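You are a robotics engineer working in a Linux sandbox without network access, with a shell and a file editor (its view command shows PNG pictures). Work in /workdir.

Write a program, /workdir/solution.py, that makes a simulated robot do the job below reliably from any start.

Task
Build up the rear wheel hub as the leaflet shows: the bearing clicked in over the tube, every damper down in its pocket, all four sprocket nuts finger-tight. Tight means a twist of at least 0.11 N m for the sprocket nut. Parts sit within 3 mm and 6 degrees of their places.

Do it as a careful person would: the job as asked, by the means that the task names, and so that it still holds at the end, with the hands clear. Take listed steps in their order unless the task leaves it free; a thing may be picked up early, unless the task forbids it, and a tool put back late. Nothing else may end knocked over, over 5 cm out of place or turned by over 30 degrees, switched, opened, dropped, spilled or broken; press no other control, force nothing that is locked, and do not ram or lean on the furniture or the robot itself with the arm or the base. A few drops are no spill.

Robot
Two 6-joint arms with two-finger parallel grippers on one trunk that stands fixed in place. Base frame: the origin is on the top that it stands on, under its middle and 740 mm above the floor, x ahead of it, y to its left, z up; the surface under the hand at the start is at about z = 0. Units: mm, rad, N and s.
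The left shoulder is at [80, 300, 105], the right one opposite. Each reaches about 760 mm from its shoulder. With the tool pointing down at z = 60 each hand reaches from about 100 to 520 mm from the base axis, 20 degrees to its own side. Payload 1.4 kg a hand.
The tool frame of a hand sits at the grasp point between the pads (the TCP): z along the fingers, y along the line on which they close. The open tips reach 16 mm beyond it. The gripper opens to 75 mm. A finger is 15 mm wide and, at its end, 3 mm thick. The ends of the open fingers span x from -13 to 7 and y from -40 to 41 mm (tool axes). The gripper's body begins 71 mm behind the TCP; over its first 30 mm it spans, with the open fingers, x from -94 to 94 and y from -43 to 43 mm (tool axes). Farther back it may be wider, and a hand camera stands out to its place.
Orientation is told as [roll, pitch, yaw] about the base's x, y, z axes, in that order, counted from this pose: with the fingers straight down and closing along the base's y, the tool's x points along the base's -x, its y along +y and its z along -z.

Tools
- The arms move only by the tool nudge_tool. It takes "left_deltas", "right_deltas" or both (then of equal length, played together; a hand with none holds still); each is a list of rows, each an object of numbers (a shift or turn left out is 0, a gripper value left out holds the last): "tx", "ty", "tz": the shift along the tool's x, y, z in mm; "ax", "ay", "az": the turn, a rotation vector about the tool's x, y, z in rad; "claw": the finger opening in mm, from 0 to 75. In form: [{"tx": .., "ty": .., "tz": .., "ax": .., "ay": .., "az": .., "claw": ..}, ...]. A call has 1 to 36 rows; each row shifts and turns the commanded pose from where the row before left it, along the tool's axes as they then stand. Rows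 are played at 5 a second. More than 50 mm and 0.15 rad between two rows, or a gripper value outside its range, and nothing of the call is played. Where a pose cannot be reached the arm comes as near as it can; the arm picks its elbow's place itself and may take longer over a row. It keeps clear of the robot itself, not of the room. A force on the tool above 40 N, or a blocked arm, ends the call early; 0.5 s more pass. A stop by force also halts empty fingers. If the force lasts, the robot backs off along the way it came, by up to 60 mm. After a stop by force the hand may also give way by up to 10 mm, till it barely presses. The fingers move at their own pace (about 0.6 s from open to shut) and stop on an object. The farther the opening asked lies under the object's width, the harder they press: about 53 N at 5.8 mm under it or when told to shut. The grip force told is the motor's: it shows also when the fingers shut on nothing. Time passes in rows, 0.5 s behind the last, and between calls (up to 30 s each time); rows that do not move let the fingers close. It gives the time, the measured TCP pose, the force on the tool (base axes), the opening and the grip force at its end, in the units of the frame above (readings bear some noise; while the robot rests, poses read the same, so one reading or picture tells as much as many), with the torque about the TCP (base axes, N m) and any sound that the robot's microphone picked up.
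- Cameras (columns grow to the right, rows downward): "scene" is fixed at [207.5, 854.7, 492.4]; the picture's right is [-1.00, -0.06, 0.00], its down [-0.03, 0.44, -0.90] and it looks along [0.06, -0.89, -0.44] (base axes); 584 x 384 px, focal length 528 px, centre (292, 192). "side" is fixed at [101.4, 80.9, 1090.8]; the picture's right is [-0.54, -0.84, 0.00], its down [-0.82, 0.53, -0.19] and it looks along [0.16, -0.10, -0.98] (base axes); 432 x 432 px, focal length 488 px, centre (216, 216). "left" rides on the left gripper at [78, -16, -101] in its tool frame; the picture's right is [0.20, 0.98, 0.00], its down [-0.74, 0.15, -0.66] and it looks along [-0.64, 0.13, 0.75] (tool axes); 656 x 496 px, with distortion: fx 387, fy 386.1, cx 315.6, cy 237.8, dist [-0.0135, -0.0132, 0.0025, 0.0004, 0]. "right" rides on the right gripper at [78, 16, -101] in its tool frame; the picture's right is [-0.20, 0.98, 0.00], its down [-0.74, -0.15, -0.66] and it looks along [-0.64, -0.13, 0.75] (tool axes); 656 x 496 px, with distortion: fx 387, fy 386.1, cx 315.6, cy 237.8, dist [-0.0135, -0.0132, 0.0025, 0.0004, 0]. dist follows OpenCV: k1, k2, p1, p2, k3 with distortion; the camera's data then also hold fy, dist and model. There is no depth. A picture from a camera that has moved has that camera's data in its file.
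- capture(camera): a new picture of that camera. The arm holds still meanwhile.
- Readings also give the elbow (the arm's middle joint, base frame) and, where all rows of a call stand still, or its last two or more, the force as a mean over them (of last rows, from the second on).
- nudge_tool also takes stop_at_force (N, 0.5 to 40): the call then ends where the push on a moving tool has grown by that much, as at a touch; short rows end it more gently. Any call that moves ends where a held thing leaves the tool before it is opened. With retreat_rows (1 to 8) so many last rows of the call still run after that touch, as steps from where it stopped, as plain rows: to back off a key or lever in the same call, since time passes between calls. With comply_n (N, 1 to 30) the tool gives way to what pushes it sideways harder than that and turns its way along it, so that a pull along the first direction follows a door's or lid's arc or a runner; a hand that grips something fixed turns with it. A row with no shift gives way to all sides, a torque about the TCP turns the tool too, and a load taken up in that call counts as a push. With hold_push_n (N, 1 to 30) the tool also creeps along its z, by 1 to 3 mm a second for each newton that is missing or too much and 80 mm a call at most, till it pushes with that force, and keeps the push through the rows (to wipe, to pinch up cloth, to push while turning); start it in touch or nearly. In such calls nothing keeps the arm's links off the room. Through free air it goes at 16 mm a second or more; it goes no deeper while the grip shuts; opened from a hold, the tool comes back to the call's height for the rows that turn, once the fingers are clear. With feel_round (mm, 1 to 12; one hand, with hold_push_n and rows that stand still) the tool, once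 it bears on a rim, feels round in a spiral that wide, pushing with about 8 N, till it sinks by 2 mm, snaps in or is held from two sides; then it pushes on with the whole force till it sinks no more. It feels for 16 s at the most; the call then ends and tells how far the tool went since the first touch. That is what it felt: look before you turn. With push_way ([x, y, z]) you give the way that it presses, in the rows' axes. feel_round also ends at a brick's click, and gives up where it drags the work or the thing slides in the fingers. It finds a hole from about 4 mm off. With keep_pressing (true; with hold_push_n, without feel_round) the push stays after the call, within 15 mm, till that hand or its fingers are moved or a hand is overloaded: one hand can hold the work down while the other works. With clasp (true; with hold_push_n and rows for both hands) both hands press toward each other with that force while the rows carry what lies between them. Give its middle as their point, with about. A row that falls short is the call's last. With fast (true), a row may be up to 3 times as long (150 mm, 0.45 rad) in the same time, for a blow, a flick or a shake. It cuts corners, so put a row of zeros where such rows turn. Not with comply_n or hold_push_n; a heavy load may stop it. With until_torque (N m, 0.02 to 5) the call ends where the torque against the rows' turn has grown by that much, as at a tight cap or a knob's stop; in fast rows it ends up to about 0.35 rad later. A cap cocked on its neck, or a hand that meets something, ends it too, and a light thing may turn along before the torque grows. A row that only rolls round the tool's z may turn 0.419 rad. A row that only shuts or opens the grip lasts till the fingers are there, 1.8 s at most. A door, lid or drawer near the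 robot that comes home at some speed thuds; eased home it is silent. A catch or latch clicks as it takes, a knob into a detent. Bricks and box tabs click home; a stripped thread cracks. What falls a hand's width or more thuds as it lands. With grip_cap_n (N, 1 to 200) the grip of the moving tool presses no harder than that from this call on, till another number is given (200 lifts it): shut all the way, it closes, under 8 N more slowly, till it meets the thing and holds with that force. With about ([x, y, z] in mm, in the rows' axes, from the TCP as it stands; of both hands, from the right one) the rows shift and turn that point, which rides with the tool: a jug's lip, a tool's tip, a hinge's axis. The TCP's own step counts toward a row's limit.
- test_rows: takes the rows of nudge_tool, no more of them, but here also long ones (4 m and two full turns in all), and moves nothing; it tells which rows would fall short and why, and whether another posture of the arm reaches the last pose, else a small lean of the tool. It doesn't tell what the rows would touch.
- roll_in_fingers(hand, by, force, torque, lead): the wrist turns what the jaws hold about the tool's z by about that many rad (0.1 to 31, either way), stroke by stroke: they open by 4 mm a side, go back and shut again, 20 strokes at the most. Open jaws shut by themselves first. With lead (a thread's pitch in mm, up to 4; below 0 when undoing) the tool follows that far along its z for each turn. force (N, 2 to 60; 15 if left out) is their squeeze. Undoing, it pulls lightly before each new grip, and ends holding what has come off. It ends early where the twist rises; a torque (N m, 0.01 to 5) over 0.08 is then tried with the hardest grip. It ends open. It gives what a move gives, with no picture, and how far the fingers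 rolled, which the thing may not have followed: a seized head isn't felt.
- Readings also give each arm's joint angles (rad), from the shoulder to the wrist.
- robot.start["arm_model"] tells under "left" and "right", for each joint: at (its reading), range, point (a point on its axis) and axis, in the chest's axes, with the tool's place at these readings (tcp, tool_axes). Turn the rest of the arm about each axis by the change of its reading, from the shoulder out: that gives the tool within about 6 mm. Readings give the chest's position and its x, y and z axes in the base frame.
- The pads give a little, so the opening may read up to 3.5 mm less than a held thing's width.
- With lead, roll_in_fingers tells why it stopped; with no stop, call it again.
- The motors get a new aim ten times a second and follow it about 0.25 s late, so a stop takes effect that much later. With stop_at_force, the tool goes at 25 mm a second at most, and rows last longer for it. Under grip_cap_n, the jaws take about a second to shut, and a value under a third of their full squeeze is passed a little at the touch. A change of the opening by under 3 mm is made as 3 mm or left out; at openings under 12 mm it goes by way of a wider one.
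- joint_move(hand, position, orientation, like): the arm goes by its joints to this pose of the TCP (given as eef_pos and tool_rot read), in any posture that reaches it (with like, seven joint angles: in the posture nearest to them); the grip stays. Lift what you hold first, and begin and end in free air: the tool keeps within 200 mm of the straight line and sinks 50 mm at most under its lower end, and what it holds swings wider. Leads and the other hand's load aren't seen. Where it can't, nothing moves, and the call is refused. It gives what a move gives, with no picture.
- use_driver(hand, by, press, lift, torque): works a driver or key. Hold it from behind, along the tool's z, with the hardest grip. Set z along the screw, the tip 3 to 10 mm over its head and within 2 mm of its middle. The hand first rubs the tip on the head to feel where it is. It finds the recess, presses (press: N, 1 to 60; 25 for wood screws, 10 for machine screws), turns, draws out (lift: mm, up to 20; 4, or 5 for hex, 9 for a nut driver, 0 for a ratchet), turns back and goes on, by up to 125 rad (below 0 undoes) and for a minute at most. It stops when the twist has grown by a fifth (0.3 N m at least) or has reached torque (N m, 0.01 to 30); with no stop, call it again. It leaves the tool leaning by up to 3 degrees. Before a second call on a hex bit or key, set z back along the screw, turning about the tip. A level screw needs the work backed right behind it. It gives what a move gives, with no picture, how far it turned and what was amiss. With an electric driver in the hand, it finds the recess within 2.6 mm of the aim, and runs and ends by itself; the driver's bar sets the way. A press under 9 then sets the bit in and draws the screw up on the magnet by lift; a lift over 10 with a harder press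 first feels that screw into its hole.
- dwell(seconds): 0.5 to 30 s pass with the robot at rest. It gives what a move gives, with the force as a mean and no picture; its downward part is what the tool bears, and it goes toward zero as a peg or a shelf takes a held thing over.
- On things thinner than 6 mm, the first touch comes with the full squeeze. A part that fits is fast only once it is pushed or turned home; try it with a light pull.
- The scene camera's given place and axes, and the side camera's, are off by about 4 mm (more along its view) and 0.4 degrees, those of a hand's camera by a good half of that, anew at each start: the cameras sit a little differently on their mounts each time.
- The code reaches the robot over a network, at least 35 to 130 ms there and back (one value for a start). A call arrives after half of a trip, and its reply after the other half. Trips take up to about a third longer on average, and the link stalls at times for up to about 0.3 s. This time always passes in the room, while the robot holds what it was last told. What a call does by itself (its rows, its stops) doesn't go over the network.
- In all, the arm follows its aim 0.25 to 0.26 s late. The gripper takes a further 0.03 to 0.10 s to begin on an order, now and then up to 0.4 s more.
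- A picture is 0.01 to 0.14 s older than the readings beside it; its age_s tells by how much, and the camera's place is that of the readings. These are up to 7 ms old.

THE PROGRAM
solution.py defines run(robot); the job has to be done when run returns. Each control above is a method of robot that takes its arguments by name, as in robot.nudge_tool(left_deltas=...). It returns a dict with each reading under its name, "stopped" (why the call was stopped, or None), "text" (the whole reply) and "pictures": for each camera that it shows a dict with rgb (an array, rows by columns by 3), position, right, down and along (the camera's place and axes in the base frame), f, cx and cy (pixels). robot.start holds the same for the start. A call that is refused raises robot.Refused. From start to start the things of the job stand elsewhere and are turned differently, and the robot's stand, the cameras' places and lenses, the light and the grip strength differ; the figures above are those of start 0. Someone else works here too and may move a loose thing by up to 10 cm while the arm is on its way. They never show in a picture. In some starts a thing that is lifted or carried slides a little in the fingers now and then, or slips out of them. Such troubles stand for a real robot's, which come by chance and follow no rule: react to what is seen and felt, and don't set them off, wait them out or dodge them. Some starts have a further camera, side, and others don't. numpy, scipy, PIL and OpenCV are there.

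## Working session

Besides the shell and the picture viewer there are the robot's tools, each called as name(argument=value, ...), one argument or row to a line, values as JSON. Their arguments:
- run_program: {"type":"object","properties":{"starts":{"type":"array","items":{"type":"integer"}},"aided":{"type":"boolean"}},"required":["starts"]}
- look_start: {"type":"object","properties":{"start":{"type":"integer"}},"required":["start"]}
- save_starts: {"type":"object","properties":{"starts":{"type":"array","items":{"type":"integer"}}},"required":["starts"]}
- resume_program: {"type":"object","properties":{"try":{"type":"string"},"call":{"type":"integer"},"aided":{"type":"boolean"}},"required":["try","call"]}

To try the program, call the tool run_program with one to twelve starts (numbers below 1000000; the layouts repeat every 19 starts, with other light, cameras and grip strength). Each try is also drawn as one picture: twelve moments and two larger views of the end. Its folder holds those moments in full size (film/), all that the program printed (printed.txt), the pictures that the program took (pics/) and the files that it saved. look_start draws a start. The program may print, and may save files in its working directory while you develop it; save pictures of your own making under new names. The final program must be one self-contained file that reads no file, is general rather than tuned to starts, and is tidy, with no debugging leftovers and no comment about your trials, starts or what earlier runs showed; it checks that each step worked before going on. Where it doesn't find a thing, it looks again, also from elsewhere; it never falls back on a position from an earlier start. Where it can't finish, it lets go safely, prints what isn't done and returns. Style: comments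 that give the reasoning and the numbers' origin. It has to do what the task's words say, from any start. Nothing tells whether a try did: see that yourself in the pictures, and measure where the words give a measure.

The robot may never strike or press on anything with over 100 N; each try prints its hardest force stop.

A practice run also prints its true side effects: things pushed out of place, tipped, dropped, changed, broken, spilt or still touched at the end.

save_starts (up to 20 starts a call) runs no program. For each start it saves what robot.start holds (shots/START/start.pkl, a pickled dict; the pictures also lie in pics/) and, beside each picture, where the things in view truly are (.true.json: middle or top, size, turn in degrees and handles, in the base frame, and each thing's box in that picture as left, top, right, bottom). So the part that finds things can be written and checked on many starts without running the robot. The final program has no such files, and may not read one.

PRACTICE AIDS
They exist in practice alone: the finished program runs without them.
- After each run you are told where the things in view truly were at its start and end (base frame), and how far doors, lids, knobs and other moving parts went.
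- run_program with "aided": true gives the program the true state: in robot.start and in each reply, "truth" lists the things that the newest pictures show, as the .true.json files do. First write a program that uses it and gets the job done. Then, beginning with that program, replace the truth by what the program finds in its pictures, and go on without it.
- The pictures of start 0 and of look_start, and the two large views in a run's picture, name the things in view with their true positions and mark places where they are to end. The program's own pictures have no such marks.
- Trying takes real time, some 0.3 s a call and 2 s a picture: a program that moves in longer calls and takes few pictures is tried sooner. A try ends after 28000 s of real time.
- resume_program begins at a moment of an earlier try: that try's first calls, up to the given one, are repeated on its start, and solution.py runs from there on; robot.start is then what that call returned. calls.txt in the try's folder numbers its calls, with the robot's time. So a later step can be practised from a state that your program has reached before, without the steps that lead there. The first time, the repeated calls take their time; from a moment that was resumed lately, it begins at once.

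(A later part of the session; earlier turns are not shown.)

```bash
cd /workdir && cat src/40_arm.py src/50_landmarks.py
```

```text
# ---------------------------------------------------------------- the arms
# The readings are some degrees and up to 20 mm off. An arm's errors are modelled as a shift and a turn of
# its base, an offset in each joint, sag under the links' weight, and a shift and a turn of the camera.
# All poses outside this class are true ones, in a frame in which the table is level at z = 0.

ERROR_SPREAD = np.repeat([0.02, 15.0, 0.05, 0.02, 0.006, 2.5], [3, 3, 6, 3, 3, 3])
ROW_SHIFT, ROW_TURN = 40.0, 0.14  # nudge_tool allows 50 mm and 0.15 rad in a row


class Trouble(Exception):
    """Something didn't go as planned; the step goes on from a new look."""


def step_pose(step):
    return moved(np.eye(4), step)


def weight_moments(q):
    """What the shoulder, the elbow and the wrist bear, in kg m, from rough guesses of the links' masses."""
    wrist = 0.016 + 0.16 * np.sin(q[..., 1:4].sum(-1))
    elbow = wrist + 0.4 * np.sin(q[..., 1] + q[..., 2] - FOREARM_BEND)
    return np.stack([elbow + 0.74 * np.sin(q[..., 1]), elbow, wrist], -1)


class Arm:
    def __init__(self, robot, name):
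        self.robot, self.name, self.side = robot, name, 1 if name == "left" else -1
        self.take(robot.start)
        self.aim, self.trim, self.goal = self.told, np.zeros(6), self.joints
        self.mount = inverse(self.told) @ camera_pose(robot.start["pictures"][name])
        self.fingers = inverse(self.mount)  # the tool's pose in the camera's frame
        self.errors = np.zeros(len(ERROR_SPREAD))
        self.held, self.hold = None, None  # the thing in the fingers, and its pose in the tool's frame
        self.heard_click = False

    def take(self, reply):
        self.reply = reply
        self.told = shift(*reply[self.name + "_eef_pos"])
        self.told[:3, :3] = Rotation.from_euler("xyz", reply[self.name + "_tool_rot"]).as_matrix() @ TOOL_DOWN[:3, :3]
        self.joints = backward(self.side, self.told)
        self.opening, self.twist = reply[self.name + "_gripper_width"], reply[self.name + "_ft_torque"][2]

    # ---- the model

    def footing(self, errors):
        return shift(*arm_base(self.side)) @ step_pose(errors[:6]) @ shift(*-arm_base(self.side))

    @staticmethod
    def slack(q, errors):
        slack = np.zeros_like(q) + errors[6:12]
        slack[..., 1:4] += errors[12:15] * weight_moments(q)
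        return slack

    def camera_at(self, q, errors=None):
        errors = self.errors if errors is None else errors
        return self.footing(errors) @ forward(self.side, q + self.slack(q, errors)) @ step_pose(errors[15:]) @ self.mount

    def tool_at(self, q):
        return self.camera_at(q) @ self.fingers

    def links(self, q):
        return apply(self.footing(self.errors), arm_points(self.side, q + self.slack(q, self.errors)))

    def joints_for(self, tool):
        hand = step_pose(self.errors[15:]) @ self.mount @ self.fingers
        true = q = backward(self.side, inverse(self.footing(self.errors)) @ tool @ inverse(hand))
        for _ in range(3):
            q = true - self.slack(q, self.errors)
        # A stretched elbow stands for "out of reach", whatever its offset.
        q[..., 2] = np.where(true[..., 2] < LOWER[2] - 0.05, true[..., 2], q[..., 2])
        return q

    @property
    def tool(self):
        return self.tool_at(self.joints)

    @property
    def wanted(self):
        """The tool pose that the last move was meant to end in."""
        return self.tool_at(self.goal)

    @property
    def lag(self):
        """How far the tool stays above that pose, as it does when something holds it up."""
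        return self.tool[2, 3] - self.wanted[2, 3]

    # ---- moving

    def rows_to(self, path):
        poses = np.array([self.aim] + [moved(pose, self.trim) for pose in forward(self.side, path)])
        steps = inverse(poses[:-1]) @ poses[1:]
        values = np.c_[place(steps), rotvec(steps)].tolist()
        return [dict(zip(("tx", "ty", "tz", "ax", "ay", "az"), row)) for row in values], poses[1:]

    def filled(self, corners, step=ROW_SHIFT):
        """Joint angles from the present goal through the corners, a row apart."""
        path = [self.goal]
        for corner in corners:
            fine = np.linspace(path[-1], corner, 61)
            moves = difference(forward(self.side, fine[1:]), forward(self.side, fine[:-1]))
            size = np.maximum(np.linalg.norm(moves[:, :3], axis=1) / ROW_TURN, np.linalg.norm(moves[:, 3:], axis=1) / step)
            along = np.r_[0, np.cumsum(size + 1e-9)]
            marks = np.linspace(0, along[-1], int(along[-1]) + 2)[1:]
            path += list(np.stack([np.interp(marks, along, joint) for joint in fine.T], 1))
        return np.array(path[1:])

    def play(self, path, claws=None, **options):
        """Plays one row for each set of joint angles. claws maps row numbers to openings.

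        Returns False if it ended early at the torque asked for.
        """
        rows, poses = self.rows_to(path)
        for number, claw in (claws or {}).items():
            rows[number]["claw"] = float(np.clip(claw, 0, OPEN))
        for first in range(0, len(rows), 36):
            try:
                self.take(self.robot.nudge_tool(**{self.name + "_deltas": rows[first:first + 36]}, **options))
            except self.robot.Refused as refusal:
                raise Trouble(str(refusal))
            last = min(first + 36, len(rows)) - 1
            self.aim, self.goal = poses[last], path[last]
            self.heard_click |= "snap" in self.reply["text"]
            if self.reply["stopped"] or "out of reach" in self.reply["text"]:
                self.anchor()
                if "torque grew" in self.reply["text"]:
                    return False
                raise Trouble(self.reply["stopped"] or "the %s hand can't get there" % self.name)
        return True

    def anchor(self):
        """After a stop, the robot's command lies about where the tool is."""
        self.aim, self.trim, self.goal = self.told, np.zeros(6), self.joints

    def can_play(self, path):
        """Asks the robot, which knows its own body better than the room's model does."""
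        rows = self.rows_to(path[::-1][::len(path) // 37 + 1][::-1])[0]
        try:
            return "every row is in reach" in self.robot.test_rows(**{self.name + "_deltas": rows})["text"]
        except self.robot.Refused:
            return False

    def line(self, tool, step=15.0):
        """Joint angles along the straight way from the wanted pose to another."""
        start = self.wanted
        move = difference(tool, start)
        count = int(max(np.linalg.norm(move[:3]) / (0.9 * ROW_TURN), np.linalg.norm(move[3:]) / step)) + 1
        return self.joints_for(np.array([moved(start, move * (k + 1) / count) for k in range(count)]))

    def glide(self, tool, step=15.0, **options):
        self.play(self.line(tool, step), **options)

    def set_claw(self, opening, **options):
        self.play(np.array([self.goal] * 2), {0: opening}, **options)

    def back_off(self, tool):
        """Glides toward a pose as far as the joints allow."""
        path = self.line(tool, 7.0)
        able = np.cumprod(joint_room(path) > min(0.02, joint_room(self.goal))).astype(bool)
        if able.any():
            self.play(path[able])

    def take_up_lag(self):
        """Shifts the commands from now on by as much as the tool trails them in free air."""
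        self.trim = self.trim + np.r_[0, 0, 0, place(forward(self.side, self.goal)) - place(self.told)]

    def settle(self, within=0.8):
        """Trims the command until the tool is where it is wanted. The joints stick by up to a millimetre."""
        for _ in range(3):
            error = difference(forward(self.side, self.goal), self.told)
            if np.linalg.norm(error[3:5]) < within and abs(error[5]) < 2 * within:
                return
            self.trim = self.trim + 0.7 * error
            self.play(self.goal[None])

    def look(self):
        picture = self.robot.capture(camera=self.name)["pictures"][self.name]
        self.told = camera_pose(picture) @ inverse(self.mount)
        self.joints = backward(self.side, self.told)
        return HandView(self, picture)


class HandView(View):
    def __init__(self, arm, picture):
        super().__init__(picture, None)
        self.arm, self.joints, self.picture = arm, arm.joints, picture
        self.finger_solids = finger_solids(arm.opening)
        self.behind([])

    def behind(self, things):
        """Brings the camera's pose up to date, and counts the fingers and these things as in the way."""
        self.pose = self.arm.camera_at(self.joints)
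        self.tool = self.pose @ self.arm.fingers
        self.hide_behind([(self.finger_solids, self.tool)] + [(thing.kind.screen, thing.pose) for thing in things])
        self.seams = np.vstack([np.zeros((0, 2, 3))] + [apply(thing.pose, thing.kind.seams) for thing in things])
        return self

    def taken_from(self, joints):
        """The view as it would be from other joint angles, for telling what it would show."""
        other = copy.copy(self)
        other.joints = joints
        return other


class Calibration:
    """Both arms' errors, from sightings of things that stand level at a known height."""

    def __init__(self, arms):
        self.arms, self.sightings = arms, []

    def add(self, view, landmark, fit, blur=1.0):
        # What the model leaves unexplained: about 0.1 degrees and 0.4 mm at the tool, times blur.
        lever = np.eye(6)
        lever[3:, :3] = np.cross(np.eye(3), place(fit.pose) - place(view.tool)).T
        noise = lever @ np.diag(np.repeat([0.1 * DEG * blur, 0.4 * blur], 3) ** 2) @ lever.T
        weight = np.linalg.solve(np.eye(6) + fit.information @ noise, fit.information)
        root = np.linalg.cholesky((weight + weight.T) / 2 + 1e-8 * np.eye(6)).T
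        self.sightings.append((view.arm, view.joints, landmark, inverse(view.pose) @ fit.pose, root))

    def solve(self):
        """Also shifts and turns the landmarks on their levels. Returns each sighting's misfit."""
        arms, joints, marks, seen, roots = zip(*self.sightings)
        joints, seen, roots = np.array(joints), np.array(seen), np.array(roots)
        landmarks, count = list(dict.fromkeys(marks)), len(ERROR_SPREAD)
        which, starts = np.array([landmarks.index(mark) for mark in marks]), np.array([mark.pose for mark in landmarks])
        owned = [np.array([owner is arm for owner in arms]) for arm in self.arms]
        spread = np.r_[ERROR_SPREAD, ERROR_SPREAD, np.tile([50.0, 50.0, 0.5], len(landmarks))]

        def landmark_poses(values):
            x, y, yaw = values[2 * count:].reshape(-1, 3).T
            return shift(x, y) @ starts @ turn(Z, yaw)

        def misfits(values):
            cameras = np.zeros_like(seen)
            for k, (arm, own) in enumerate(zip(self.arms, owned)):
                if own.any():
                    cameras[own] = arm.camera_at(joints[own], values[k * count:(k + 1) * count])
            return np.einsum("nij,nj->ni", roots, difference(cameras @ seen, landmark_poses(values)[which]))

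        values = np.r_[self.arms[0].errors, self.arms[1].errors, np.zeros(3 * len(landmarks))]
        for _ in range(6):
            errors = misfits(values)
            rates = np.stack([(misfits(values + 1e-3 * step) - errors) / 1e-3 for step in np.diag(spread)], -1)
            # Cauchy weights, so that a false sighting or a thing that was moved does no harm.
            sizes = (errors ** 2).sum(1)
            weights = 1 / np.sqrt(1 + sizes / max(12.0, np.median(sizes)))
            rates, errors = (rates * weights[:, None, None]).reshape(-1, len(values)), (errors * weights[:, None]).ravel()
            values -= spread * np.linalg.solve(rates.T @ rates + np.eye(len(values)), rates.T @ errors + values / spread)
        for k, arm in enumerate(self.arms):
            arm.errors = values[k * count:(k + 1) * count]
        for landmark, pose in zip(landmarks, landmark_poses(values)):
            landmark.pose = pose
        return np.linalg.norm(misfits(values), axis=1)
# ---------------------------------------------------------------- the big things, and calibration by them

CELL = 2.0
MAP_X, MAP_Y = np.arange(0, 700, CELL), np.arange(-640, 640, CELL)
FEET = {HUB: MAT_TOP, CARRIER: BOARD_TOP, SPROCKET: 26.0}  # the sprocket waits on pegs


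def map_points(z):
    x, y = np.meshgrid(MAP_X, MAP_Y, indexing="ij")
    return np.stack([x, y, np.full_like(x, z)], -1)


def from_above(view, z):
    """The picture laid out on a level: (colours, which cells it shows)."""
    points = map_points(z)
    shown = view.shows(points[::4, ::4], 3.0).astype(np.uint8)
    shown = cv2.erode(cv2.resize(shown, points.shape[1::-1], interpolation=cv2.INTER_NEAREST), np.ones((5, 5)))
    return view.sample(view.tone, view.pixels(points)), shown > 0


def peaks_of(image, apart, above):
    """The local maxima's (row, column), the highest first."""
    found = np.argwhere((image >= cv2.dilate(image, np.ones((apart, apart)))) & (image > above))
    return found[np.argsort(-image[tuple(found.T)])]


def levelled(pose, z):
    return shift(pose[0, 3], pose[1, 3], z) @ turn(Z, yaw_of(pose))


def find_fingers(arm, pictures):
    """Where the open fingers truly stand, in the camera's frame. It may sit 10 mm off along its view."""
    shape, views, fits = finger_shape(), [View(picture, arm.mount) for picture in pictures], []
    for view in views:
        for depth in (0, -6, 6, -12, 12):
            start = slid(shape, shift(*depth * arm.mount[:3, 2]), view, 24, 1.5, level=False)[1]
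            fits.append(Fit(shape, start, views, [0.004] * 3 + [4] * 3, (5, 3, 2, 2), np.eye(4)))
        best = max(fits, key=lambda fit: fit.share)
        # A true fit finds some 80 % of the outline, one that has the wrong edge of a finger about half.
        if best.share > 0.72:
            break
    note("fingers", best.share)
    return inverse(arm.mount) @ best.pose


def round_centres(view, z):
    """Pixels that many edges point at from 59 or 23 mm away, as the rims and bosses of the big things do."""
    colours, shown = from_above(view, z)
    slopes = np.stack([cv2.Sobel(colours.sum(2), -1, *order) / 24 for order in ((0, 1), (1, 0))], -1)
    strength = np.linalg.norm(slopes, axis=2) * shown
    cells = np.argwhere(strength > 0.015)
    ways, weights = unit(slopes[tuple(cells.T)]), np.minimum(strength[tuple(cells.T)], 0.04)
    votes = np.zeros(shown.shape, np.float32)
    for radius, worth in ((59, 1.0), (-59, 1.0), (23, 2.0), (-23, 2.0)):
        at = np.clip(np.rint(cells + ways * radius / CELL).astype(int), 0, np.array(shown.shape) - 1)
        np.add.at(votes, tuple(at.T), worth * weights)
    votes = cv2.GaussianBlur(votes, (0, 0), 1.5) - cv2.GaussianBlur(votes, (0, 0), 6)
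    points = [map_points(z)[tuple(cell)] for cell in peaks_of(votes, 25, 0.06)]
    return [view.pixels(point) for point in points if 120 < point[0] < 520][:3]


def fit_big(kind, view, pixel, levels, lift):
    """The best fit of a big thing whose top's middle shows at this pixel, and whose foot is within lift of a level."""
    guesses = []
    for level in levels:
        middle = view.on_level(pixel, level + 0.9 * kind.height)[0]
        stand = slid(kind.shape, shift(middle[0], middle[1], level), view, 14, 2)[1]
        guesses.append(max((slid(kind.shape, stand @ turn(Z, yaw), view, 4, 2) for yaw in np.arange(0, 90, 7.5) * DEG),
                           key=lambda guess: guess[0]))
    fits = [Fit(kind.shape, pose, [view], [0.06, 0.06, 0.1, 20, 20, lift], (6, 5, 4, 3, 2, 2)) for _, pose in guesses]
    return max(fits, key=lambda fit: fit.count)


def convincing(fit):
    return fit.share > 0.55 and fit.count > 0.32 * len(fit.shape.edges)


def landmarks_in(view):
    """The big things in a view whose camera may still be some 20 mm from where it is thought to be."""
    for pixel in round_centres(view, 55):
        for kind, foot in FEET.items():
            fit = fit_big(kind, view, pixel, (foot - 16, foot, foot + 16), 20)
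            if convincing(fit):
                yield kind, fit
                break


def big_thing_in(view, kind, levels):
    """A big thing that was moved or has fallen, and rests on one of these levels; or None."""
    fits = [fit_big(kind, view, pixel, [level], 5) for level in levels for pixel in round_centres(view, level + 0.8 * kind.height)]
    best = max(filter(convincing, fits), key=lambda fit: fit.count, default=None)
    return best and Thing(kind, best.pose, tilt_of(best.pose) < 2.5 * DEG)


def best_rectangle(votes, depth, width):
    """Where a rectangle that lies about square to the base covers the most votes: (their mean, its pose)."""
    tried = []
    for yaw in np.arange(-12, 12.1, 0.5):
        turning = cv2.getRotationMatrix2D((len(MAP_Y) / 2, len(MAP_X) / 2), -yaw, 1)
        turned = cv2.warpAffine(votes.astype(np.float32), turning, votes.shape[::-1])
        _, best, _, cell = cv2.minMaxLoc(cv2.blur(turned, (int(width / CELL), int(depth / CELL)), borderType=cv2.BORDER_CONSTANT))
        column, row = cv2.invertAffineTransform(turning) @ [*cell, 1]
        tried.append((best, MAP_X[0] + row * CELL, MAP_Y[0] + column * CELL, yaw))
    best, x, y, yaw = max(tried)
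    return best, shift(x, y) @ turn(Z, yaw * DEG)


def find_board(views):
    """The board is where the picture is redder than green; the table is the other way round."""
    maps = [from_above(view, BOARD_TOP) for view in views]
    wood = sum(shown * np.clip(40 * (colours[..., 0] - colours[..., 1]), -1, 1) for colours, shown in maps)
    share, pose = best_rectangle(np.clip(wood, -1, 1), *2 * BOARD_HALF)
    return Thing(BOARD, pose) if share > 0.25 else None


def beyond_board(board, points):
    """How far points lie outside the board's edges; below zero they are over it."""
    return (np.abs(apply(inverse(board.pose), points)[..., :2]) - BOARD_HALF).max(-1)


def find_leaflet(views, board):
    """Paper holds more blue than wood and table do. The leaflet's foot is where a strip of it begins."""
    outside, paper = beyond_board(board, map_points(0)), np.zeros((len(MAP_X), len(MAP_Y)))
    for view in views:
        colours, shown = from_above(view, 0)
        wood = colours[shown & (outside < -10), 2]
        if len(wood) > 300:
            paper += shown * np.clip(8 * (colours[..., 2] / np.median(wood) - 1.1), -1, 1)
    paper = np.clip(paper, -1, 1)
    share, pose = best_rectangle((paper - np.roll(paper, 7, 0)) / 2 * (outside > 0), 7 * CELL, 2 * LEAFLET_HALF)
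    return Thing(LEAFLET, pose @ shift(-7 * CELL)) if share > 0.3 else None


def sight(calibration, views, landmarks, reach, blur=1.0):
    """Adds the sightings of landmarks that are known to within reach pixels."""
    for view in views:
        for landmark in landmarks:
            view.behind([other for other in landmarks if other is not landmark and other.kind is not BOARD])
            shape, pose = landmark.kind.shape, landmark.pose
            if reach > 4 and landmark.kind is not BOARD:
                pose = slid(shape, pose, view, reach, 1.5)[1]
            rounds = (reach, 0.6 * reach, 3, 2, 2) if landmark.kind is BOARD else (4, 3, 2, 2)
            fit = Fit(shape, pose, [view], [0.02] * 3 + [10] * 3, rounds)
            if fit.share > 0.5 and fit.count > (12 if landmark.kind is BOARD else 30):
                calibration.add(view, landmark, fit, blur)


def calibrate(calibration, views):
    """Finds the board and the big things, and the arms' errors along with them. Returns them by kind."""
    sightings = [(kind, fit, view) for view in views for kind, fit in landmarks_in(view.behind([]))]
    landmarks = {}
    for kind, fit, view in sorted(sightings, key=lambda sighting: -sighting[1].count):
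        landmark = landmarks.setdefault(kind, Thing(kind, levelled(fit.pose, FEET[kind])))
        fit.pose = aligned(kind, fit.pose, landmark.pose)
        calibration.add(view, landmark, fit, 3.0)
    note("first sightings", [(kind.name, view.arm.name[0], round(fit.share, 2)) for kind, fit, view in sightings])
    if not landmarks:
        return landmarks
    calibration.solve()
    board = find_board([view.behind([]) for view in views])
    if board:
        landmarks[BOARD] = board
    for reach, blur in ((20, 3.0), (8, 1.5), (3, 1.0)):
        calibration.sightings.clear()
        sight(calibration, views, list(landmarks.values()), reach, blur)
        misfits = calibration.solve()
        note("sightings", len(misfits), "misfit", np.median(misfits).round(1), misfits.max().round(1))
    return landmarks


def aligned(kind, pose, known):
    """The pose, turned by the kind's symmetry to lie nearest to a known one."""
    offset = yaw_of(inverse(known) @ pose)
    return pose @ turn(Z, wrap(offset, 2 * np.pi / kind.folds) - offset)
```

```bash
cd /workdir && cat src/55_parts.py src/60_room.py
```

```text
# ---------------------------------------------------------------- finding the small parts

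# How each kind can rest on a flat top: (turn from upright, yaws that look different in degrees).
ALL_ROUND, HALF_ROUND = range(0, 360, 15), range(0, 180, 15)
ON_SIDE, ON_HEAD = turn(Y, 90 * DEG), turn(X, np.pi)
NUT_ON_SIDE = turn(Y, 100 * DEG) @ turn(Z, 30 * DEG)  # on its flange and one flat's upper edge
RESTS = {
    TUBE: [(np.eye(4), [0]), (ON_SIDE, HALF_ROUND)],
    COLLAR: [(np.eye(4), [0]), (ON_SIDE, HALF_ROUND)],
    BEARING: [(np.eye(4), [0]), (ON_SIDE, HALF_ROUND)],
    NUT: [(np.eye(4), [0, 15, 30, 45]), (NUT_ON_SIDE, ALL_ROUND), (ON_HEAD, [0, 30])],
    DAMPER: [(np.eye(4), ALL_ROUND), (ON_HEAD, ALL_ROUND), (ON_SIDE, ALL_ROUND), (inverse(ON_SIDE), ALL_ROUND)],
}
LEAST_EDGE = {TUBE: 10, COLLAR: 12, BEARING: 20, NUT: 5, DAMPER: 18}  # mm; about a third of what a clear view gives


def set_on(kind, attitude, x, y, level):
    """The pose of a thing turned so, with its middle over (x, y) and its lowest point on the level."""
    middle = apply(attitude, kind.middle)
    return shift(x - middle[0], y - middle[1], level - apply(attitude, kind.points)[:, 2].min()) @ attitude


def over_board(board, point):
    """How far the point lies inside the board's nearest edge, and the way out over that edge."""
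    local = apply(inverse(board.pose), point)[:2]
    axis = np.argmin(BOARD_HALF - np.abs(local))
    return (BOARD_HALF - np.abs(local))[axis], board.pose[:3, axis] * np.sign(local[axis])


def on_levels(kind, pose, view, board):
    """Where on its line of sight a thing that lies flat can rest: on the board, or on the table beside it."""
    ray, lowest = apply(pose, kind.middle) - place(view.pose), apply(pose, kind.points)[:, 2].min()
    above, beside = (shift(*ray * (level - lowest) / ray[2]) @ pose for level in (BOARD_TOP, 0.0))
    # Where the board's edge runs is known to 3 mm, and the guess may be turned a little.
    borne, clear = beyond_board(board, apply(above, kind.middle)) < 3, beyond_board(board, apply(beside, kind.points)).min() > -6
    return [there for there, can in ((above, borne), (beside, clear)) if can]


def guesses_at(kind, view, pixel, board, rare):
    """The poses that a thing may have whose middle shows at this pixel: (pose, whether it rests flat)."""
    inside, outward = over_board(board, view.on_level(pixel, 15)[0])
    rests = RESTS[kind][:1] if kind in (BEARING, DAMPER) and not rare else RESTS[kind]
    guesses = [(turn(Z, yaw * DEG) @ rest, BOARD_TOP * (inside > 0), True) for rest, yaws in rests for yaw in yaws]
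    if kind in (BEARING, DAMPER) and -32 < inside < 6:
        leans = [turn(np.cross(Z, outward), lean * DEG) for lean in (18, 34, 50)]
        guesses += [(lean @ turn(Z, yaw * DEG), 0.0, False) for lean in leans for yaw in RESTS[kind][0][1]]
    for attitude, level, flat in guesses:
        height = apply(set_on(kind, attitude, 0, 0, level), kind.middle)[2]
        yield set_on(kind, attitude, *view.on_level(pixel, height)[0, :2], level), flat


def evidence(shape, pose, view):
    """How much edge a pose explains: pixels of it that show, less pixels that are missing. Also the mean contrast."""
    edges = carried(pose, view.edges_of(shape, pose))
    edges = edges[~view.on_seams(edges)]
    if len(edges) < 8:
        return 0.0, 0.0
    pixels, normals, polar = view.trace(edges)
    slope = view.contrast(pixels[:, None] + normals[:, None] * np.array([-2.0, 0.0, 2.0])[:, None], normals, polar)
    # A soft slope, as of a shadow or a stain, is no edge.
    sharp = np.maximum(slope[:, 1] - 0.8 * np.minimum(slope[:, 0], slope[:, 2]), 0)
    shown = sharp / (sharp + 1.2 * view.faint)
    apart = np.linalg.norm(pixels[:, None] - pixels, axis=2)
    lengths = 8 / np.maximum(1 - apart / 8, 0).sum(1)
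    score = float(lengths @ (shown - edges[:, 9]))
    return score, score / lengths.sum() + PLAIN


def tones_of(kind, pose, view):
    """The colours on a thing, and those around it."""
    eye = apply(inverse(pose), place(view.pose))
    across = unit(np.cross(kind.middle - eye, [0.3, 0.2, 1]))
    steps = np.linspace(-1, 1, 15) * (kind.radius + 9)
    grid = kind.middle + steps[:, None, None] * across + steps[:, None] * unit(np.cross(across, kind.middle - eye))
    grid = grid.reshape(-1, 3)
    colours = view.sample(view.tone, view.pixels(apply(pose, grid))[None])[0]
    shown = view.shows(apply(pose, grid))
    on, near = (covers(kind.bulk, eye, grid, grown, True) for grown in (-1.0, 4.0))
    return colours[on & shown], colours[~near & shown]


def looks_like(kind, pose, view):
    on, around = tones_of(kind, pose, view)
    if len(on) < 4 or len(around) < 10:
        return False
    brightness = on.mean(1) / np.percentile(around.mean(1), 60)
    orange = (on[:, 0] > 1.2 * on[:, 1]) & (on[:, 1] > 1.15 * on[:, 2])
    if kind.shape.dark:
        return np.percentile(brightness, 75) < 0.92 and orange.mean() < 0.05
    return orange.mean() > 0.08 if kind is BEARING else orange.mean() < 0.05 and np.percentile(brightness, 90) > 0.7


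def likeliest(shape, guesses, view, spread, expected=None):
    """The fit that explains the most edge, of those that start from these poses. It also gets that score and contrast."""
    fits = [Fit(shape, guess, [view], spread, (4, 3, 2, 2), prior) for guess, prior in zip(guesses, expected or guesses)]
    for fit in fits:
        fit.score, fit.contrast = evidence(shape, fit.pose, view)
    return max(fits, key=lambda fit: fit.score)


def propped(kind, pose, board):
    """A part that leans has its foot on the table and its underside on the board's edge, which is known to 1.5 mm.

    Returns the function that tells a pose's misfits in that, or None if the part is nowhere near such a pose.
    """
    rim = apply(board.pose, BOARD_RIM)
    rim = rim[np.argsort(np.linalg.norm(rim - apply(pose, kind.middle), axis=1))[:60]]

    def misfits(pose):
        local = apply(inverse(pose), rim)
        return np.array([apply(pose, kind.points)[:, 2].min() / 0.7, min(solid.distance(local).min() for solid in kind.bulk) / 1.5])

    return misfits if np.abs(misfits(pose)).max() < 25 else None


class Sighting(Thing):
    """A guess, fitted to some views and weighed. The first view is the one in which it was spotted."""

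    def __init__(self, kind, pose, flat, views, board):
        spread, ties = ([0.01, 0.01, 0.2, 10, 10, 0.7], None) if flat else ([0.2, 0.2, 0.2, 10, 10, 8], propped(kind, pose, board))
        super().__init__(kind, Fit(kind.shape, pose, views, spread, (4, 3, 2, 2), ties=ties).pose, flat)
        self.witnesses = len(views)
        scores, contrasts = zip(*(evidence(kind.shape, self.pose, view) for view in views))
        self.score, self.contrast = np.mean(scores), np.mean([contrast for contrast in contrasts if contrast] or [0])
        # The score counts pixels; as millimetres of edge it can be held against the part's size.
        scale = np.mean([view.scale(self.middle) for view in views])
        self.sure = self.contrast > 0.55 and self.score > LEAST_EDGE[kind] * scale and looks_like(kind, self.pose, views[0])


def clear_views(views, point, radius):
    """The views that show all around a point, the nearest and steepest first."""
    ring = np.vstack([point + ring_points(radius, 0, 8), point])
    clear = [view for view in views if view.shows(ring).all()]
    return sorted(clear, key=lambda view: np.linalg.norm(place(view.pose) - point) ** 2 / (view.pose[2, 3] - point[2]))


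def polished(part, views, board):
    """The best sighting from a pose and from small turns of it, which get a fit out of a false hold."""
    kind, coarse = part.kind, [view.coarse(part) for view in views]
    outward, best = over_board(board, part.middle)[1], None
    turns = [np.zeros(3)] + [way * Z * DEG for way in ((-8, 8) if kind is DAMPER or tilt_of(part.pose) > 60 * DEG else (-20, 20) if kind is NUT else ())]
    turns += [way * np.cross(Z, outward) * DEG for way in (() if part.flat else (-16, -8, 8, 16))]
    for turning in turns:
        pose = slid(kind.shape, about(part.middle, turn(turning)) @ part.pose, coarse[0], 7, 1)[1]
        for there in on_levels(kind, pose, views[0], board) if part.flat else [pose]:
            sighting = Sighting(kind, Sighting(kind, there, part.flat, coarse, board).pose, part.flat, views, board)
            best = sighting if best is None or sighting.score > best.score else best
    return best


def sightings_at(view, point, kinds, board, rare):
    """The likeliest few of all that may lie near the line of sight to a point."""
    sightings = []
    for kind in kinds:
        coarse = view.coarse(Thing(kind, shift(*point - kind.middle)))
        reach = {DAMPER: 22, TUBE: 18, BEARING: 12}.get(kind, 8) * coarse.scale(point)
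        slides = []
        for pose, flat in guesses_at(kind, coarse, coarse.pixels(point), board, rare):
            pose = slid(kind.shape, pose, coarse, reach, max(1.5, reach / 12))[1]
            for there in on_levels(kind, pose, coarse, board) if flat else [pose]:
                there = slid(kind.shape, there, coarse, 2, 1)[1]
                slides.append((evidence(kind.shape, there, coarse)[0], there, flat))
        slides.sort(key=lambda slide: -slide[0])
        sightings += [Sighting(kind, pose, flat, [coarse], board) for _, pose, flat in slides[:6]]
    return sorted((one for one in sightings if looks_like(one.kind, one.pose, view)), key=lambda one: -one.score)[:5]


def part_at(view, pixel, kinds, board, others=(), rare=False):
    """The likeliest part at a pixel, or None. Other views have their say where they show the place."""
    guesses = sightings_at(view, pixel, kinds, board, rare)
    if not guesses or guesses[0].contrast < 0.45:
        return None
    views = [view] + clear_views([other for other in others if other is not view], guesses[0].middle, 14)[:2]
    sightings = [Sighting(one.kind, one.pose, one.flat, views, board) for one in guesses]
    for again in views[::-1]:
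        best = max(sightings, key=lambda one: one.score)
        if not 0.45 < best.contrast < 0.7:
            break
        guesses = sightings_at(again, again.pixels(best.middle), kinds, board, rare)
        sightings += [Sighting(one.kind, one.pose, one.flat, views, board) for one in guesses]
    best = max(sightings, key=lambda one: one.score)
    note("   at", view.on_level(pixel, 15)[0], len(views), len(sightings), best.kind.name, int(tilt_of(best.pose) / DEG), int(best.score), round(best.contrast, 2), best.sure)
    return best if best.sure else None


def odd_spots(view, board, mat):
    """Where the picture stands out from the board, the mat or the table: (how much, point, how much darker)."""
    colours, shown = from_above(view, BOARD_TOP)
    points, logs = map_points(BOARD_TOP), np.log(np.maximum(colours, 0.1))
    parts = np.stack([logs.mean(2), 3 * (logs[..., 0] - logs[..., 1]), 3 * (logs[..., 1] - logs[..., 2])], -1).astype(np.float32)
    off_board = beyond_board(board, points)
    off_mat = np.abs(apply(inverse(mat), points)[..., :2]).max(-1) - MAT_HALF
    odd = np.zeros_like(parts)
    for ground in ((off_board < -1.5) & (off_mat > 3), off_mat < -3, (off_board > 1.5) & (off_board < 170)):
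        weight = ground & shown
        if weight.sum() > 200:
            usual = np.median(parts[weight], axis=0)
            plain = (weight & (np.linalg.norm(parts - usual, axis=2) < 0.3)).astype(np.float32)[..., None]
            smooth = cv2.blur(parts * plain, (31, 31)) + 0.02 * usual
            odd[weight] = (parts - smooth / (cv2.blur(plain, (31, 31))[..., None] + 0.02))[weight]
    size = cv2.GaussianBlur(np.linalg.norm(odd, axis=2), (0, 0), 2.0)
    darkness = cv2.GaussianBlur(-odd[..., 0], (0, 0), 2.0)
    # No part fills two fifths of a square of 100 mm; cloth and the table's edge do.
    crowded = cv2.blur((size > 0.2).astype(np.float32), (51, 51)) > 0.4 * cv2.blur(shown.astype(np.float32), (51, 51))
    return [(size[cell], points[cell], darkness[cell]) for cell in map(tuple, peaks_of(size, 9, 0.2)) if not crowded[cell]]


def overlap(thing, other):
    return any(solid.distance(apply(inverse(a.pose), np.vstack([apply(b.pose, b.kind.points), b.middle]))).min() < -1.5
               for a, b in ((thing, other), (other, thing)) for solid in a.kind.bulk)


def find_parts(fresh, views, board, mat, known, missing, rare=False):
    """Tries the odd spots of the fresh views, the plainest first, until a part for each of the missing kinds is found.

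    A faint sighting may be a shadow or a corner of something else, so it counts only after all the clear ones.
    """
    missing, found, faint, spots, tried = list(missing), [], [], [], []

    def accept(part):
        if part.kind in missing and not any(overlap(part, other) for other in found):
            found.append(part)
            missing.remove(part.kind)

    for view in fresh:
        for size, point, darkness in odd_spots(view.behind(known), board, mat):
            room = view.shows(point + ring_points(28, 0, 8)).mean()
            spots.append((min(size, 0.6) * room ** 2 / np.linalg.norm(place(view.pose) - point), view, point, darkness))
    for _, view, point, darkness in sorted(spots, key=lambda spot: -spot[0]):
        kinds = [kind for kind in RESTS if kind in missing and (darkness > 0.2 or not kind.shape.dark)]
        if not kinds or sum(np.linalg.norm(point - other) < 18 for other in tried) > 1:
            continue
        if view.behind(known + found + [part for part in faint if part.witnesses > 2]).shows(point[None], 6.0, True)[0]:
            tried.append(point)
            part = part_at(view, view.pixels(point), kinds, board, [other.behind(known + found) for other in views], rare)
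            if part and part.contrast > 0.66 and part.score * part.witnesses > 36:
                accept(part)
            elif part:
                faint.append(part)
    for part in sorted(faint, key=lambda part: -(part.contrast - 0.5) * np.sqrt(part.witnesses * part.score)):
        accept(part)
    return found
# ---------------------------------------------------------------- keeping clear of things

FAR = 45.0  # gaps beyond this aren't told apart
TRAVEL_GAP = 18.0  # the arm cuts corners and sags by about a centimetre
TRAVEL_FLOOR = 42.0  # with that gap, above the tallest loose part, wherever someone may have put it


def lifted(q, angle):
    """The arm swung up about its shoulder. That works where the wrist's limit keeps a level hand from rising."""
    return np.maximum(q - angle * np.eye(6)[1], [-9, -1.0, -9, -9, -9, -9])


class Room:
    """All that is known to stand on the table."""

    def __init__(self):
        self.things = [Thing(STAND, np.eye(4))]
        self.board = self.mat = None
        self.assembly = []  # the hub and what is on it, from below
        self.base = None  # the topmost big thing of the assembly, which takes the next part
        self.chance = np.random.default_rng(0)

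    def besides(self, *these):
        return [thing for thing in self.things if thing not in these]

    def loose(self, *kinds):
        return [thing for thing in self.besides(*self.assembly) if thing.kind in kinds]

    def move_assembly(self, pose):
        change = rigid(pose @ inverse(self.base.pose))
        for thing in self.assembly:
            thing.pose = change @ thing.pose

    def gaps(self, points, without=(), floor=0.0):
        flat = points.reshape(-1, 3)
        gaps = np.minimum(flat[:, 2] - floor, 2 * FAR)
        for thing in self.besides(*without):
            corners = apply(thing.pose, thing.kind.points)
            near = np.flatnonzero(((flat > corners.min(0) - 2 * FAR) & (flat < corners.max(0) + 2 * FAR)).all(1))
            local = apply(inverse(thing.pose), flat[near])
            for solid in thing.kind.bulk:
                close = np.linalg.norm(local - solid.middle, axis=1) - solid.radius < gaps[near]
                gaps[near[close]] = np.minimum(gaps[near[close]], solid.distance(local[close]))
        return gaps.reshape(points.shape[:-1])

    def clearance(self, arm, q, opening, without=(), load=None, floor=0.0):
        """The least gap of the hand, the forearm and a load's points, for each set of joint angles."""
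        points = hand_points(arm.side, opening)
        # The form is known less well far from the tips: 4 mm less at 100 mm.
        radii = 0.04 * (TIP - points[:, 2])
        points, radii = np.vstack([points, [-WRIST_TO_TCP[0], 0, -120]]), np.r_[radii, 36]
        if load is not None:
            points, radii = np.vstack([points, load]), np.r_[radii, np.zeros(len(load))]
        _, elbow, pitch, wrist = np.moveaxis(arm.links(q), -2, 0)
        links = np.stack([elbow, (elbow + pitch) / 2, pitch, wrist], -2)
        gaps = self.gaps(np.concatenate([apply(arm.tool_at(q), points), links], -2), without, floor)
        return np.minimum(gaps - np.r_[radii, 55, 45, 50, 55], FAR).min(-1)

    def routes(self, arm, goal, opening):
        """Ways by the joints from the arm's present goal to another, the clear and short ones first."""
        load = apply(arm.hold, arm.held.kind.points) if arm.held else None
        start, tight = arm.goal, []
        ways = [[goal]] + [[lifted(start, up), lifted(goal, down), goal] for up, down in SWINGS]
        ways += [[lifted(start, 0.3), np.r_[start[0], HIGH, start[4:]], np.r_[goal[0], HIGH, goal[4:]], lifted(goal, 0.3), goal]]
        # Where those won't do, the joints take turns in a chance order, or make a detour.
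        mixes = start + (goal - start) * self.chance.random((40, 2, 6)).round() + self.chance.normal(0, 0.12, (40, 1, 6))
        ways += [[lifted(start, 0.1), *lifted(np.clip(mix, LOWER + 0.1, UPPER - 0.1), 0.3), lifted(goal, 0.1), goal] for mix in mixes]
        for corners in ways:
            path = np.vstack([start, arm.filled(corners, 14.0)])
            gaps = self.clearance(arm, path, opening, [arm.held], load, TRAVEL_FLOOR)
            along = np.r_[0, np.cumsum(np.linalg.norm(np.diff(place(forward(arm.side, path)), axis=0), axis=1))]
            # Both ends may be tight, but the way has to open out from them.
            needed = np.minimum(np.minimum(gaps[0] + 0.15 * along, gaps[-1] + 0.15 * (along[-1] - along)) - 2, TRAVEL_GAP)
            if (gaps >= needed).all():
                yield corners
            else:
                tight.append(((needed - gaps).max(), len(tight), corners))
        yield from (corners for lack, _, corners in sorted(tight) if lack < 10)


SWINGS = sorted(((up, down) for up in (0, 0.12, 0.25, 0.45) for down in (0, 0.12, 0.25, 0.45) if up + down), key=sum)
HIGH = [-0.45, 1.8, 1.35]  # shoulder, elbow and wrist with the tips some 220 mm up
```

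```bash
cd /workdir && cat src/65_plans.py
```

```text
# ---------------------------------------------------------------- how to hold a part, and where it goes

class Grip:
    """A way to hold a part, in the part's frame.

    The fingers close on point, along the y axis turned by yaw, and their tips reach overlap beyond it.
    The tool leans by lean about that closing line. slack is how much wider than width they come down.
    endwise: the fingers close along the z axis instead, on the ends of a part that lies on its side.
    """

    def __init__(self, point, yaw, overlap, lean, width, slack=12.0, cost=0.0, endwise=0):
        self.lean, self.width, self.opening = lean * DEG, width, min(width + slack, OPEN)
        facing = turn(Z, yaw * DEG) @ turn(X, endwise * 90 * DEG)
        self.closing = facing[:3, 1]
        self.cost = cost + (lean / 16) ** 2
        # The pad's middle moves toward -x as the fin widens.
        self.pad = np.array([0.5 - 0.3 * overlap, 0, TIP - overlap])
        self.tool = shift(*point) @ facing @ TOOL_DOWN @ turn(Y, self.lean) @ shift(*-self.pad)

    def as_held(self, hold):
        """The grip as it has turned out."""
        grip = copy.copy(self)
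        grip.tool = inverse(hold)
        return grip


def leans(most, step=8):
    return range(-most, most + 1, step)


def damper_grips(height, overlap, leans):
    """Across one block from its inner face to its rim, or along it from the slot to its end."""
    across = [Grip((37.9, 12.8 * side, height), 103 * side + half, overlap, lean, 31.7)
              for side in (1, -1) for half in (0, 180) for lean in leans]
    along = [Grip((41.5, 21.5 * side, height), half, overlap, lean, 31.0, 7.0, 1.5)
             for side in (1, -1) for half in (0, 180) for lean in leans]
    return across + along


# Grips that leave a part's lower end free to enter its seat.
FINE_GRIPS = {
    TUBE: [Grip((0, 0, 38), 0, 5, lean, 19.0) for lean in leans(24)],
    BEARING: [Grip((0, 0, 10), 0, 2.5, lean, 36.6) for lean in leans(16)],
    DAMPER: damper_grips(15, 4, leans(24)),
    CARRIER: [Grip((0, 0, 30), 0, 4, lean, 50.0) for lean in leans(16, 4)],
    # Through two neighbouring lightening holes, whose nearest edges are 44.6 mm apart; less deep where it lies flat.
    SPROCKET: [Grip((24.05, 24.05, 3), 45 + half, overlap, lean, 48.0, 15.0, cost)
               for overlap, cost in ((2.5, 0), (1.3, 6)) for half in (0, 180) for lean in leans(8, 4)],
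    # Leaning back brings the wrist over the nut, so that it can turn farther at a long reach.
    NUT: [Grip((0, 0, 8.5), 0, 4, lean, 12.8) for lean in range(-20, 1, 4)],
    COLLAR: [Grip((0, 0, 20), 0, 4, lean, 21.7) for lean in leans(24)],
}
# Grips from any side, to shift a part or to stand it up.
ANY_LEAN = range(-180, 180, 6)
ROUGH_GRIPS = {
    TUBE: [Grip((0, 0, 28), 0, 3.5, lean, 19.0) for lean in ANY_LEAN],
    BEARING: [Grip((0, 0, 6), 0, 2.5, lean, 36.6) for lean in ANY_LEAN],
    DAMPER: damper_grips(11, 4, range(-180, 180, 15)),
    # Close by the board's edge, a nut is taken by its very top and with less slack.
    NUT: [Grip((0, 0, height), yaw, 2, lean, width, slack, cost) for yaw, width in ((0, 12.8), (30, 14.7))
          for height, slack, cost in ((7.5, 12, 0), (11, 6, 10)) for lean in ANY_LEAN],
    COLLAR: [Grip((0, 0, 14), 0, 3.5, lean, 21.7) for lean in ANY_LEAN],
}
# These only fetch a lying part out of a corner; they can't stand it up.
END_GRIPS = {kind: [Grip(kind.middle, 0, overlap, lean, kind.height, 7, 0, way) for way in (1, -1) for lean in leans(30, 6)]
             for kind, overlap in ((NUT, -0.5), (COLLAR, 1.0), (TUBE, 1.0), (BEARING, 0.0))}
# From how many degrees of tilt a part that is let go rights itself: about half the angle at which it would tip.
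RIGHTS_ITSELF = {TUBE: 10, COLLAR: 20, BEARING: 40, DAMPER: 30, NUT: 40}
HOVER = 42.0  # how far back along the tool a part is looked at before it is taken
OVER_MOUTH = 8.0  # how far above its seat's mouth a part has to go straight


def all_round(count):
    return turn(Z, np.arange(count) * 2 * np.pi / count)


def symmetries(kind):
    turns = all_round(kind.folds or 24)
    return np.vstack([turns, turns @ shift(z=kind.height) @ ON_HEAD]) if kind in (TUBE, BEARING, COLLAR) else turns


def fingertips_on(point, opening, halves=(0,)):
    return [Grip(point, half, 0, lean, opening, 0) for half in halves for lean in leans(12, 4)]


class Seat:
    """Where a kind of part goes, in the frame of the base that takes it.

    mouths:  its poses as it is about to enter; any free one will do. depth: how far it then goes down.
    stages:  how far the fingers are told to bring it, and how far it must then be seen to be in; step by step.
    twist:   by how many degrees it may be turned to find its way.
    presses: ways to set the fingertips on its top.
    """

    def __init__(self, mouths, depth, stages, twist=0, presses=()):
        self.mouths, self.depth, self.stages, self.twist, self.presses = mouths, depth, stages, twist * DEG, presses
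        self.entry, self.enough = stages[-1]


SEATS = {
    TUBE: Seat(shift(z=SEAT_FLOOR) @ all_round(24), 44.3, [(9, 6), (20, 14)], 18, fingertips_on((0, 0, 44), 12)),
    BEARING: Seat(shift(z=BOSS_TOP) @ all_round(24), 9.7, [(8, 3)], 18, fingertips_on((0, 0, 12), 24)),
    DAMPER: Seat(shift(z=HUB_HEIGHT) @ all_round(4), 22, [(8.5, 6)], 2, fingertips_on((39, 0, 20), 26, (0, 180))),
    CARRIER: Seat(shift(z=POCKET_FLOOR + 20) @ all_round(4), 14, [(6, 2.6), (15, 11)], 3, fingertips_on((0, 0, CARRIER_BOSS), 38)),
    SPROCKET: Seat(shift(z=STUD_TOP) @ all_round(4), STUD_TOP - CARRIER_DISC, [(6, 2.6), (17, 13)], 1.5, fingertips_on((0, 0, 6), 60)),
    NUT: Seat(shift(*STUDS.T) @ shift(z=STUD_TOP), STUD_TOP - SPROCKET_TOP, [(8.5, 2.4)]),
    COLLAR: Seat(shift(z=CARRIER_BOSS + 0.2) @ all_round(24), 12.2, [(8, 5), (12.5, 8.5)], 18, fingertips_on((0, 0, 24), 13)),
}
TURN_STEPS = np.arange(120) * 3 * DEG


def able_turns(arm, grip, pose, heights, room):
    """For each of TURN_STEPS, whether the arm can hold a nut turned clockwise by it from a pose."""
    tools = shift(z=np.array(heights)[:, None]) @ pose @ turn(Z, -TURN_STEPS) @ grip.tool
    return joint_room(arm.joints_for(tools)).min(0) > room


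class Plan:
    """An arm takes a part with a grip, and brings it to end: a mouth in the base's frame, or a pose on the table."""

    def __init__(self, cost, part, arm, grip, symmetry, end, seats):
        self.cost, self.part, self.arm, self.grip, self.symmetry, self.end, self.seats = cost, part, arm, grip, symmetry, end, seats
        self.seat, self.origin = SEATS[part.kind], part.pose @ symmetry

    def ending(self, cost, end, seats):
        plan = copy.copy(self)
        plan.cost, plan.end, plan.seats = cost, end, seats
        return plan


def cheapest(plans):
    return min((plan for plan in plans if np.isfinite(plan.cost)), key=lambda plan: plan.cost, default=None)


class Planner:
    def __init__(self, room, arms):
        self.room, self.arms = room, arms
        self.failures = Counter()  # by arm and grip, so that another is tried

    def ease(self, arm, stages, opening, part):
        """A cost for passing through tool poses (stages, options): infinite if out of reach or too near a thing."""
        costs = np.full(stages.shape[1], np.inf)
        # Steeper than 70 degrees the gripper's body would meet the table anyway.
        able = np.flatnonzero(stages[0, :, 2, 2] < -0.34)
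        if len(able):
            q = arm.joints_for(stages[:, able])
            room = joint_room(q).min(0)
            able, q, room = able[room > 0.04], q[:, room > 0.04], room[room > 0.04]
        if len(able):
            gaps = self.room.clearance(arm, q, opening, [part])
            cost = 0.1 / room + 2 / np.maximum(gaps[0], 0.1) + 8 / np.maximum(gaps[-1], 0.1) + 0.05 * q[0, :, 5] ** 2
            costs[able] = np.where(gaps.min(0) > 0.8, cost, np.inf)
        return costs

    def taking(self, arm, grip, poses, part):
        tools = poses @ grip.tool
        costs = self.ease(arm, tools @ shift(z=[[0], [-12], [-HOVER]]), grip.opening, part)
        # Fingers that close on a slope shove the part before they hold it.
        return costs + 3 * tools[:, 2, 1] ** 2 + 2 * tools[:, 2, 0] ** 2 + 1.5 * self.failures[arm, grip]

    def seating(self, arm, grip, part):
        """The easiest free mouth for a part that is held so: (cost, its pose in the base's frame)."""
        seat, base, strokes = SEATS[part.kind], self.room.base.pose, 0.0
        filled = [thing.middle[:2] for thing in self.room.assembly if thing.kind is part.kind]
        mouths = np.array([mouth for mouth in seat.mouths if all(
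            np.linalg.norm(apply(base @ mouth, part.kind.middle)[:2] - other) > 20 for other in filled)])
        if part.kind is NUT:
            # A nut starts where the longest clockwise stroke does.
            able = np.array([able_turns(arm, grip, base @ mouth, (-seat.depth, OVER_MOUTH), 0.05) for mouth in mouths])
            steps = np.arange(len(TURN_STEPS))
            runs = np.cumprod(able[:, (steps[:, None] + steps) % len(steps)], axis=2).sum(2)
            mouths = mouths @ turn(Z, -TURN_STEPS[runs.argmax(1)] - 9 * DEG)
            spans = runs.max(1) * TURN_STEPS[1]
            strokes = np.where(spans > 90 * DEG, 16 / np.maximum(spans, 1) - 4, np.inf)
        deepest = seat.depth if part.kind is NUT else seat.enough
        tools = shift(z=[[-deepest], [OVER_MOUTH]]) @ base @ mouths @ grip.tool
        costs = self.ease(arm, tools, grip.width + 5, part) + grip.cost + strokes
        return costs.min(), mouths[costs.argmin()]

    def direct(self, part):
        """The best plan that brings a part to its seat in one go, or None."""
        plans, turns = [], symmetries(part.kind)
        for arm in self.arms:
            for grip in FINE_GRIPS[part.kind]:
                cost, mouth = self.seating(arm, grip, part)
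                if np.isfinite(cost):
                    costs = self.taking(arm, grip, part.pose @ turns, part) + cost
                    plans.append(Plan(costs.min(), part, arm, grip, turns[costs.argmin()], mouth, True))
        return cheapest(plans)

    def relayed(self, part):
        """The best plan that puts a part down elsewhere, more upright or within reach of the other arm, or None."""
        turns = symmetries(part.kind)
        for grips in (FINE_GRIPS[part.kind] + ROUGH_GRIPS.get(part.kind, []), END_GRIPS.get(part.kind, [])):
            takes = []
            for arm in self.arms:
                own = []
                for grip in grips:
                    costs = self.taking(arm, grip, part.pose @ turns, part)
                    own.append(Plan(costs.min() + 0.15 * grip.cost, part, arm, grip, turns[costs.argmin()], None, False))
                takes += [plan for plan in sorted(own, key=lambda plan: plan.cost)[:4] if np.isfinite(plan.cost)]
            plan = self.putting(part, takes)
            if plan:
                return plan
        return None

    def free_spots(self, part):
        """Level places between the arms with room for a hand around the part, the roomiest first."""
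        spots, board = np.array([[x, y, 0.0] for x in range(150, 461, 20) for y in range(-260, 341, 20)]), self.room.board
        radius = np.linalg.norm(part.kind.points[:, :2] - part.kind.middle[:2], axis=1).max()
        outside = beyond_board(board, spots)
        spots[:, 2] = np.where(outside < 0, BOARD_TOP, 0)
        free = np.minimum(self.room.gaps(spots + [0, 0, 8], [part, board], -100), np.abs(outside) + 18) - radius
        merit = np.minimum(free, 45) - 0.08 * np.max([np.linalg.norm(spots - arm_base(side), axis=1) for side in (1, -1)], 0)
        chosen = []
        for spot in spots[[k for k in np.argsort(-merit) if free[k] > (26 if part.kind in RESTS else 8)]]:
            if all(np.linalg.norm(spot - other) > 50 for other in chosen):
                chosen.append(spot)
        return chosen[:8]

    def putting(self, part, takes):
        """The best of these ways to take a part, with the place to put it down from which it gets on best."""
        kind, yaws, options = part.kind, all_round(24), []
        seatings = [(self.seating(arm, grip, part)[0], arm, grip) for arm in self.arms for grip in FINE_GRIPS[kind]]
        seatings = [one for one in sorted(seatings, key=lambda one: one[0])[:8] if np.isfinite(one[0])]
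        # A part that can't be brought upright at once is laid on its side, and stood up in a second go.
        tilts = [*range(0, RIGHTS_ITSELF.get(kind, 0) + 1, 10), *([90, 100] if kind in RESTS else [])]
        for spot in self.free_spots(part) if takes else []:
            upright = np.array([set_on(kind, yaw, *spot) for yaw in yaws])
            onward = np.min([self.taking(arm, grip, upright, part) + cost for cost, arm, grip in seatings] + [np.full(24, 30.0)], 0)
            if kind.folds != 1:
                onward[:] = np.sort(onward)[4]
            for take in takes:
                ways = [(tilt, turn(take.grip.closing, -np.sign(take.grip.lean) * tilt * DEG)) for tilt in tilts]
                if take.grip.closing[2] ** 2 > 0.5:
                    ways = [(100, turn(rotvec(take.origin)))]
                for tilt, attitude in ways:
                    ends = yaws @ set_on(kind, attitude, 0, 0, 0)
                    ends[:, :3, 3] += spot
                    costs = self.ease(take.arm, shift(z=[[0.5], [25]]) @ ends @ take.grip.tool, take.grip.opening, part) + onward
                    if np.isfinite(costs.min()):
                        options.append((costs + take.cost + tilt / 5, ends, take))
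                        break
        if not options:
            return None
        costs, ends, take = min(options, key=lambda option: option[0].min())
        extra = self.raising(part, ends) if tilt_of(ends[0]) > 60 * DEG else 0
        return take.ending(costs.min(), ends[(costs + extra).argmin()], False)

    def raising(self, part, poses):
        """For each of these poses on its side, the cost of taking a part so aslant that it can be stood up."""
        turned = (poses[:, None] @ symmetries(part.kind)).reshape(-1, 4, 4)
        grips = [grip for grip in ROUGH_GRIPS[part.kind] if 50 * DEG < abs(grip.lean) < 62 * DEG]
        costs = np.array([self.taking(arm, grip, turned, part) for arm in self.arms for grip in grips])
        return np.minimum(costs.min(0).reshape(len(poses), -1).min(1), 30)

    def pressing(self, plan):
        """The easiest way to set the fingertips on a part that is home. Its end is that pose of the part."""
        part, plans = plan.part, []
        homes = shift(z=-plan.seat.depth) @ plan.end @ all_round(part.kind.folds or 24)
        for arm in self.arms:
            for grip in plan.seat.presses:
                costs = self.ease(arm, shift(z=[[4], [22]]) @ self.room.base.pose @ homes @ grip.tool, grip.opening, part)
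                # A leaning fingertip touches with a corner, off the part's middle.
                cost = costs.min() + 8 * grip.cost + (arm is not plan.arm) + self.failures[arm, grip]
                plans.append(Plan(cost, part, arm, grip, np.eye(4), homes[costs.argmin()], True))
        return cheapest(plans)
```

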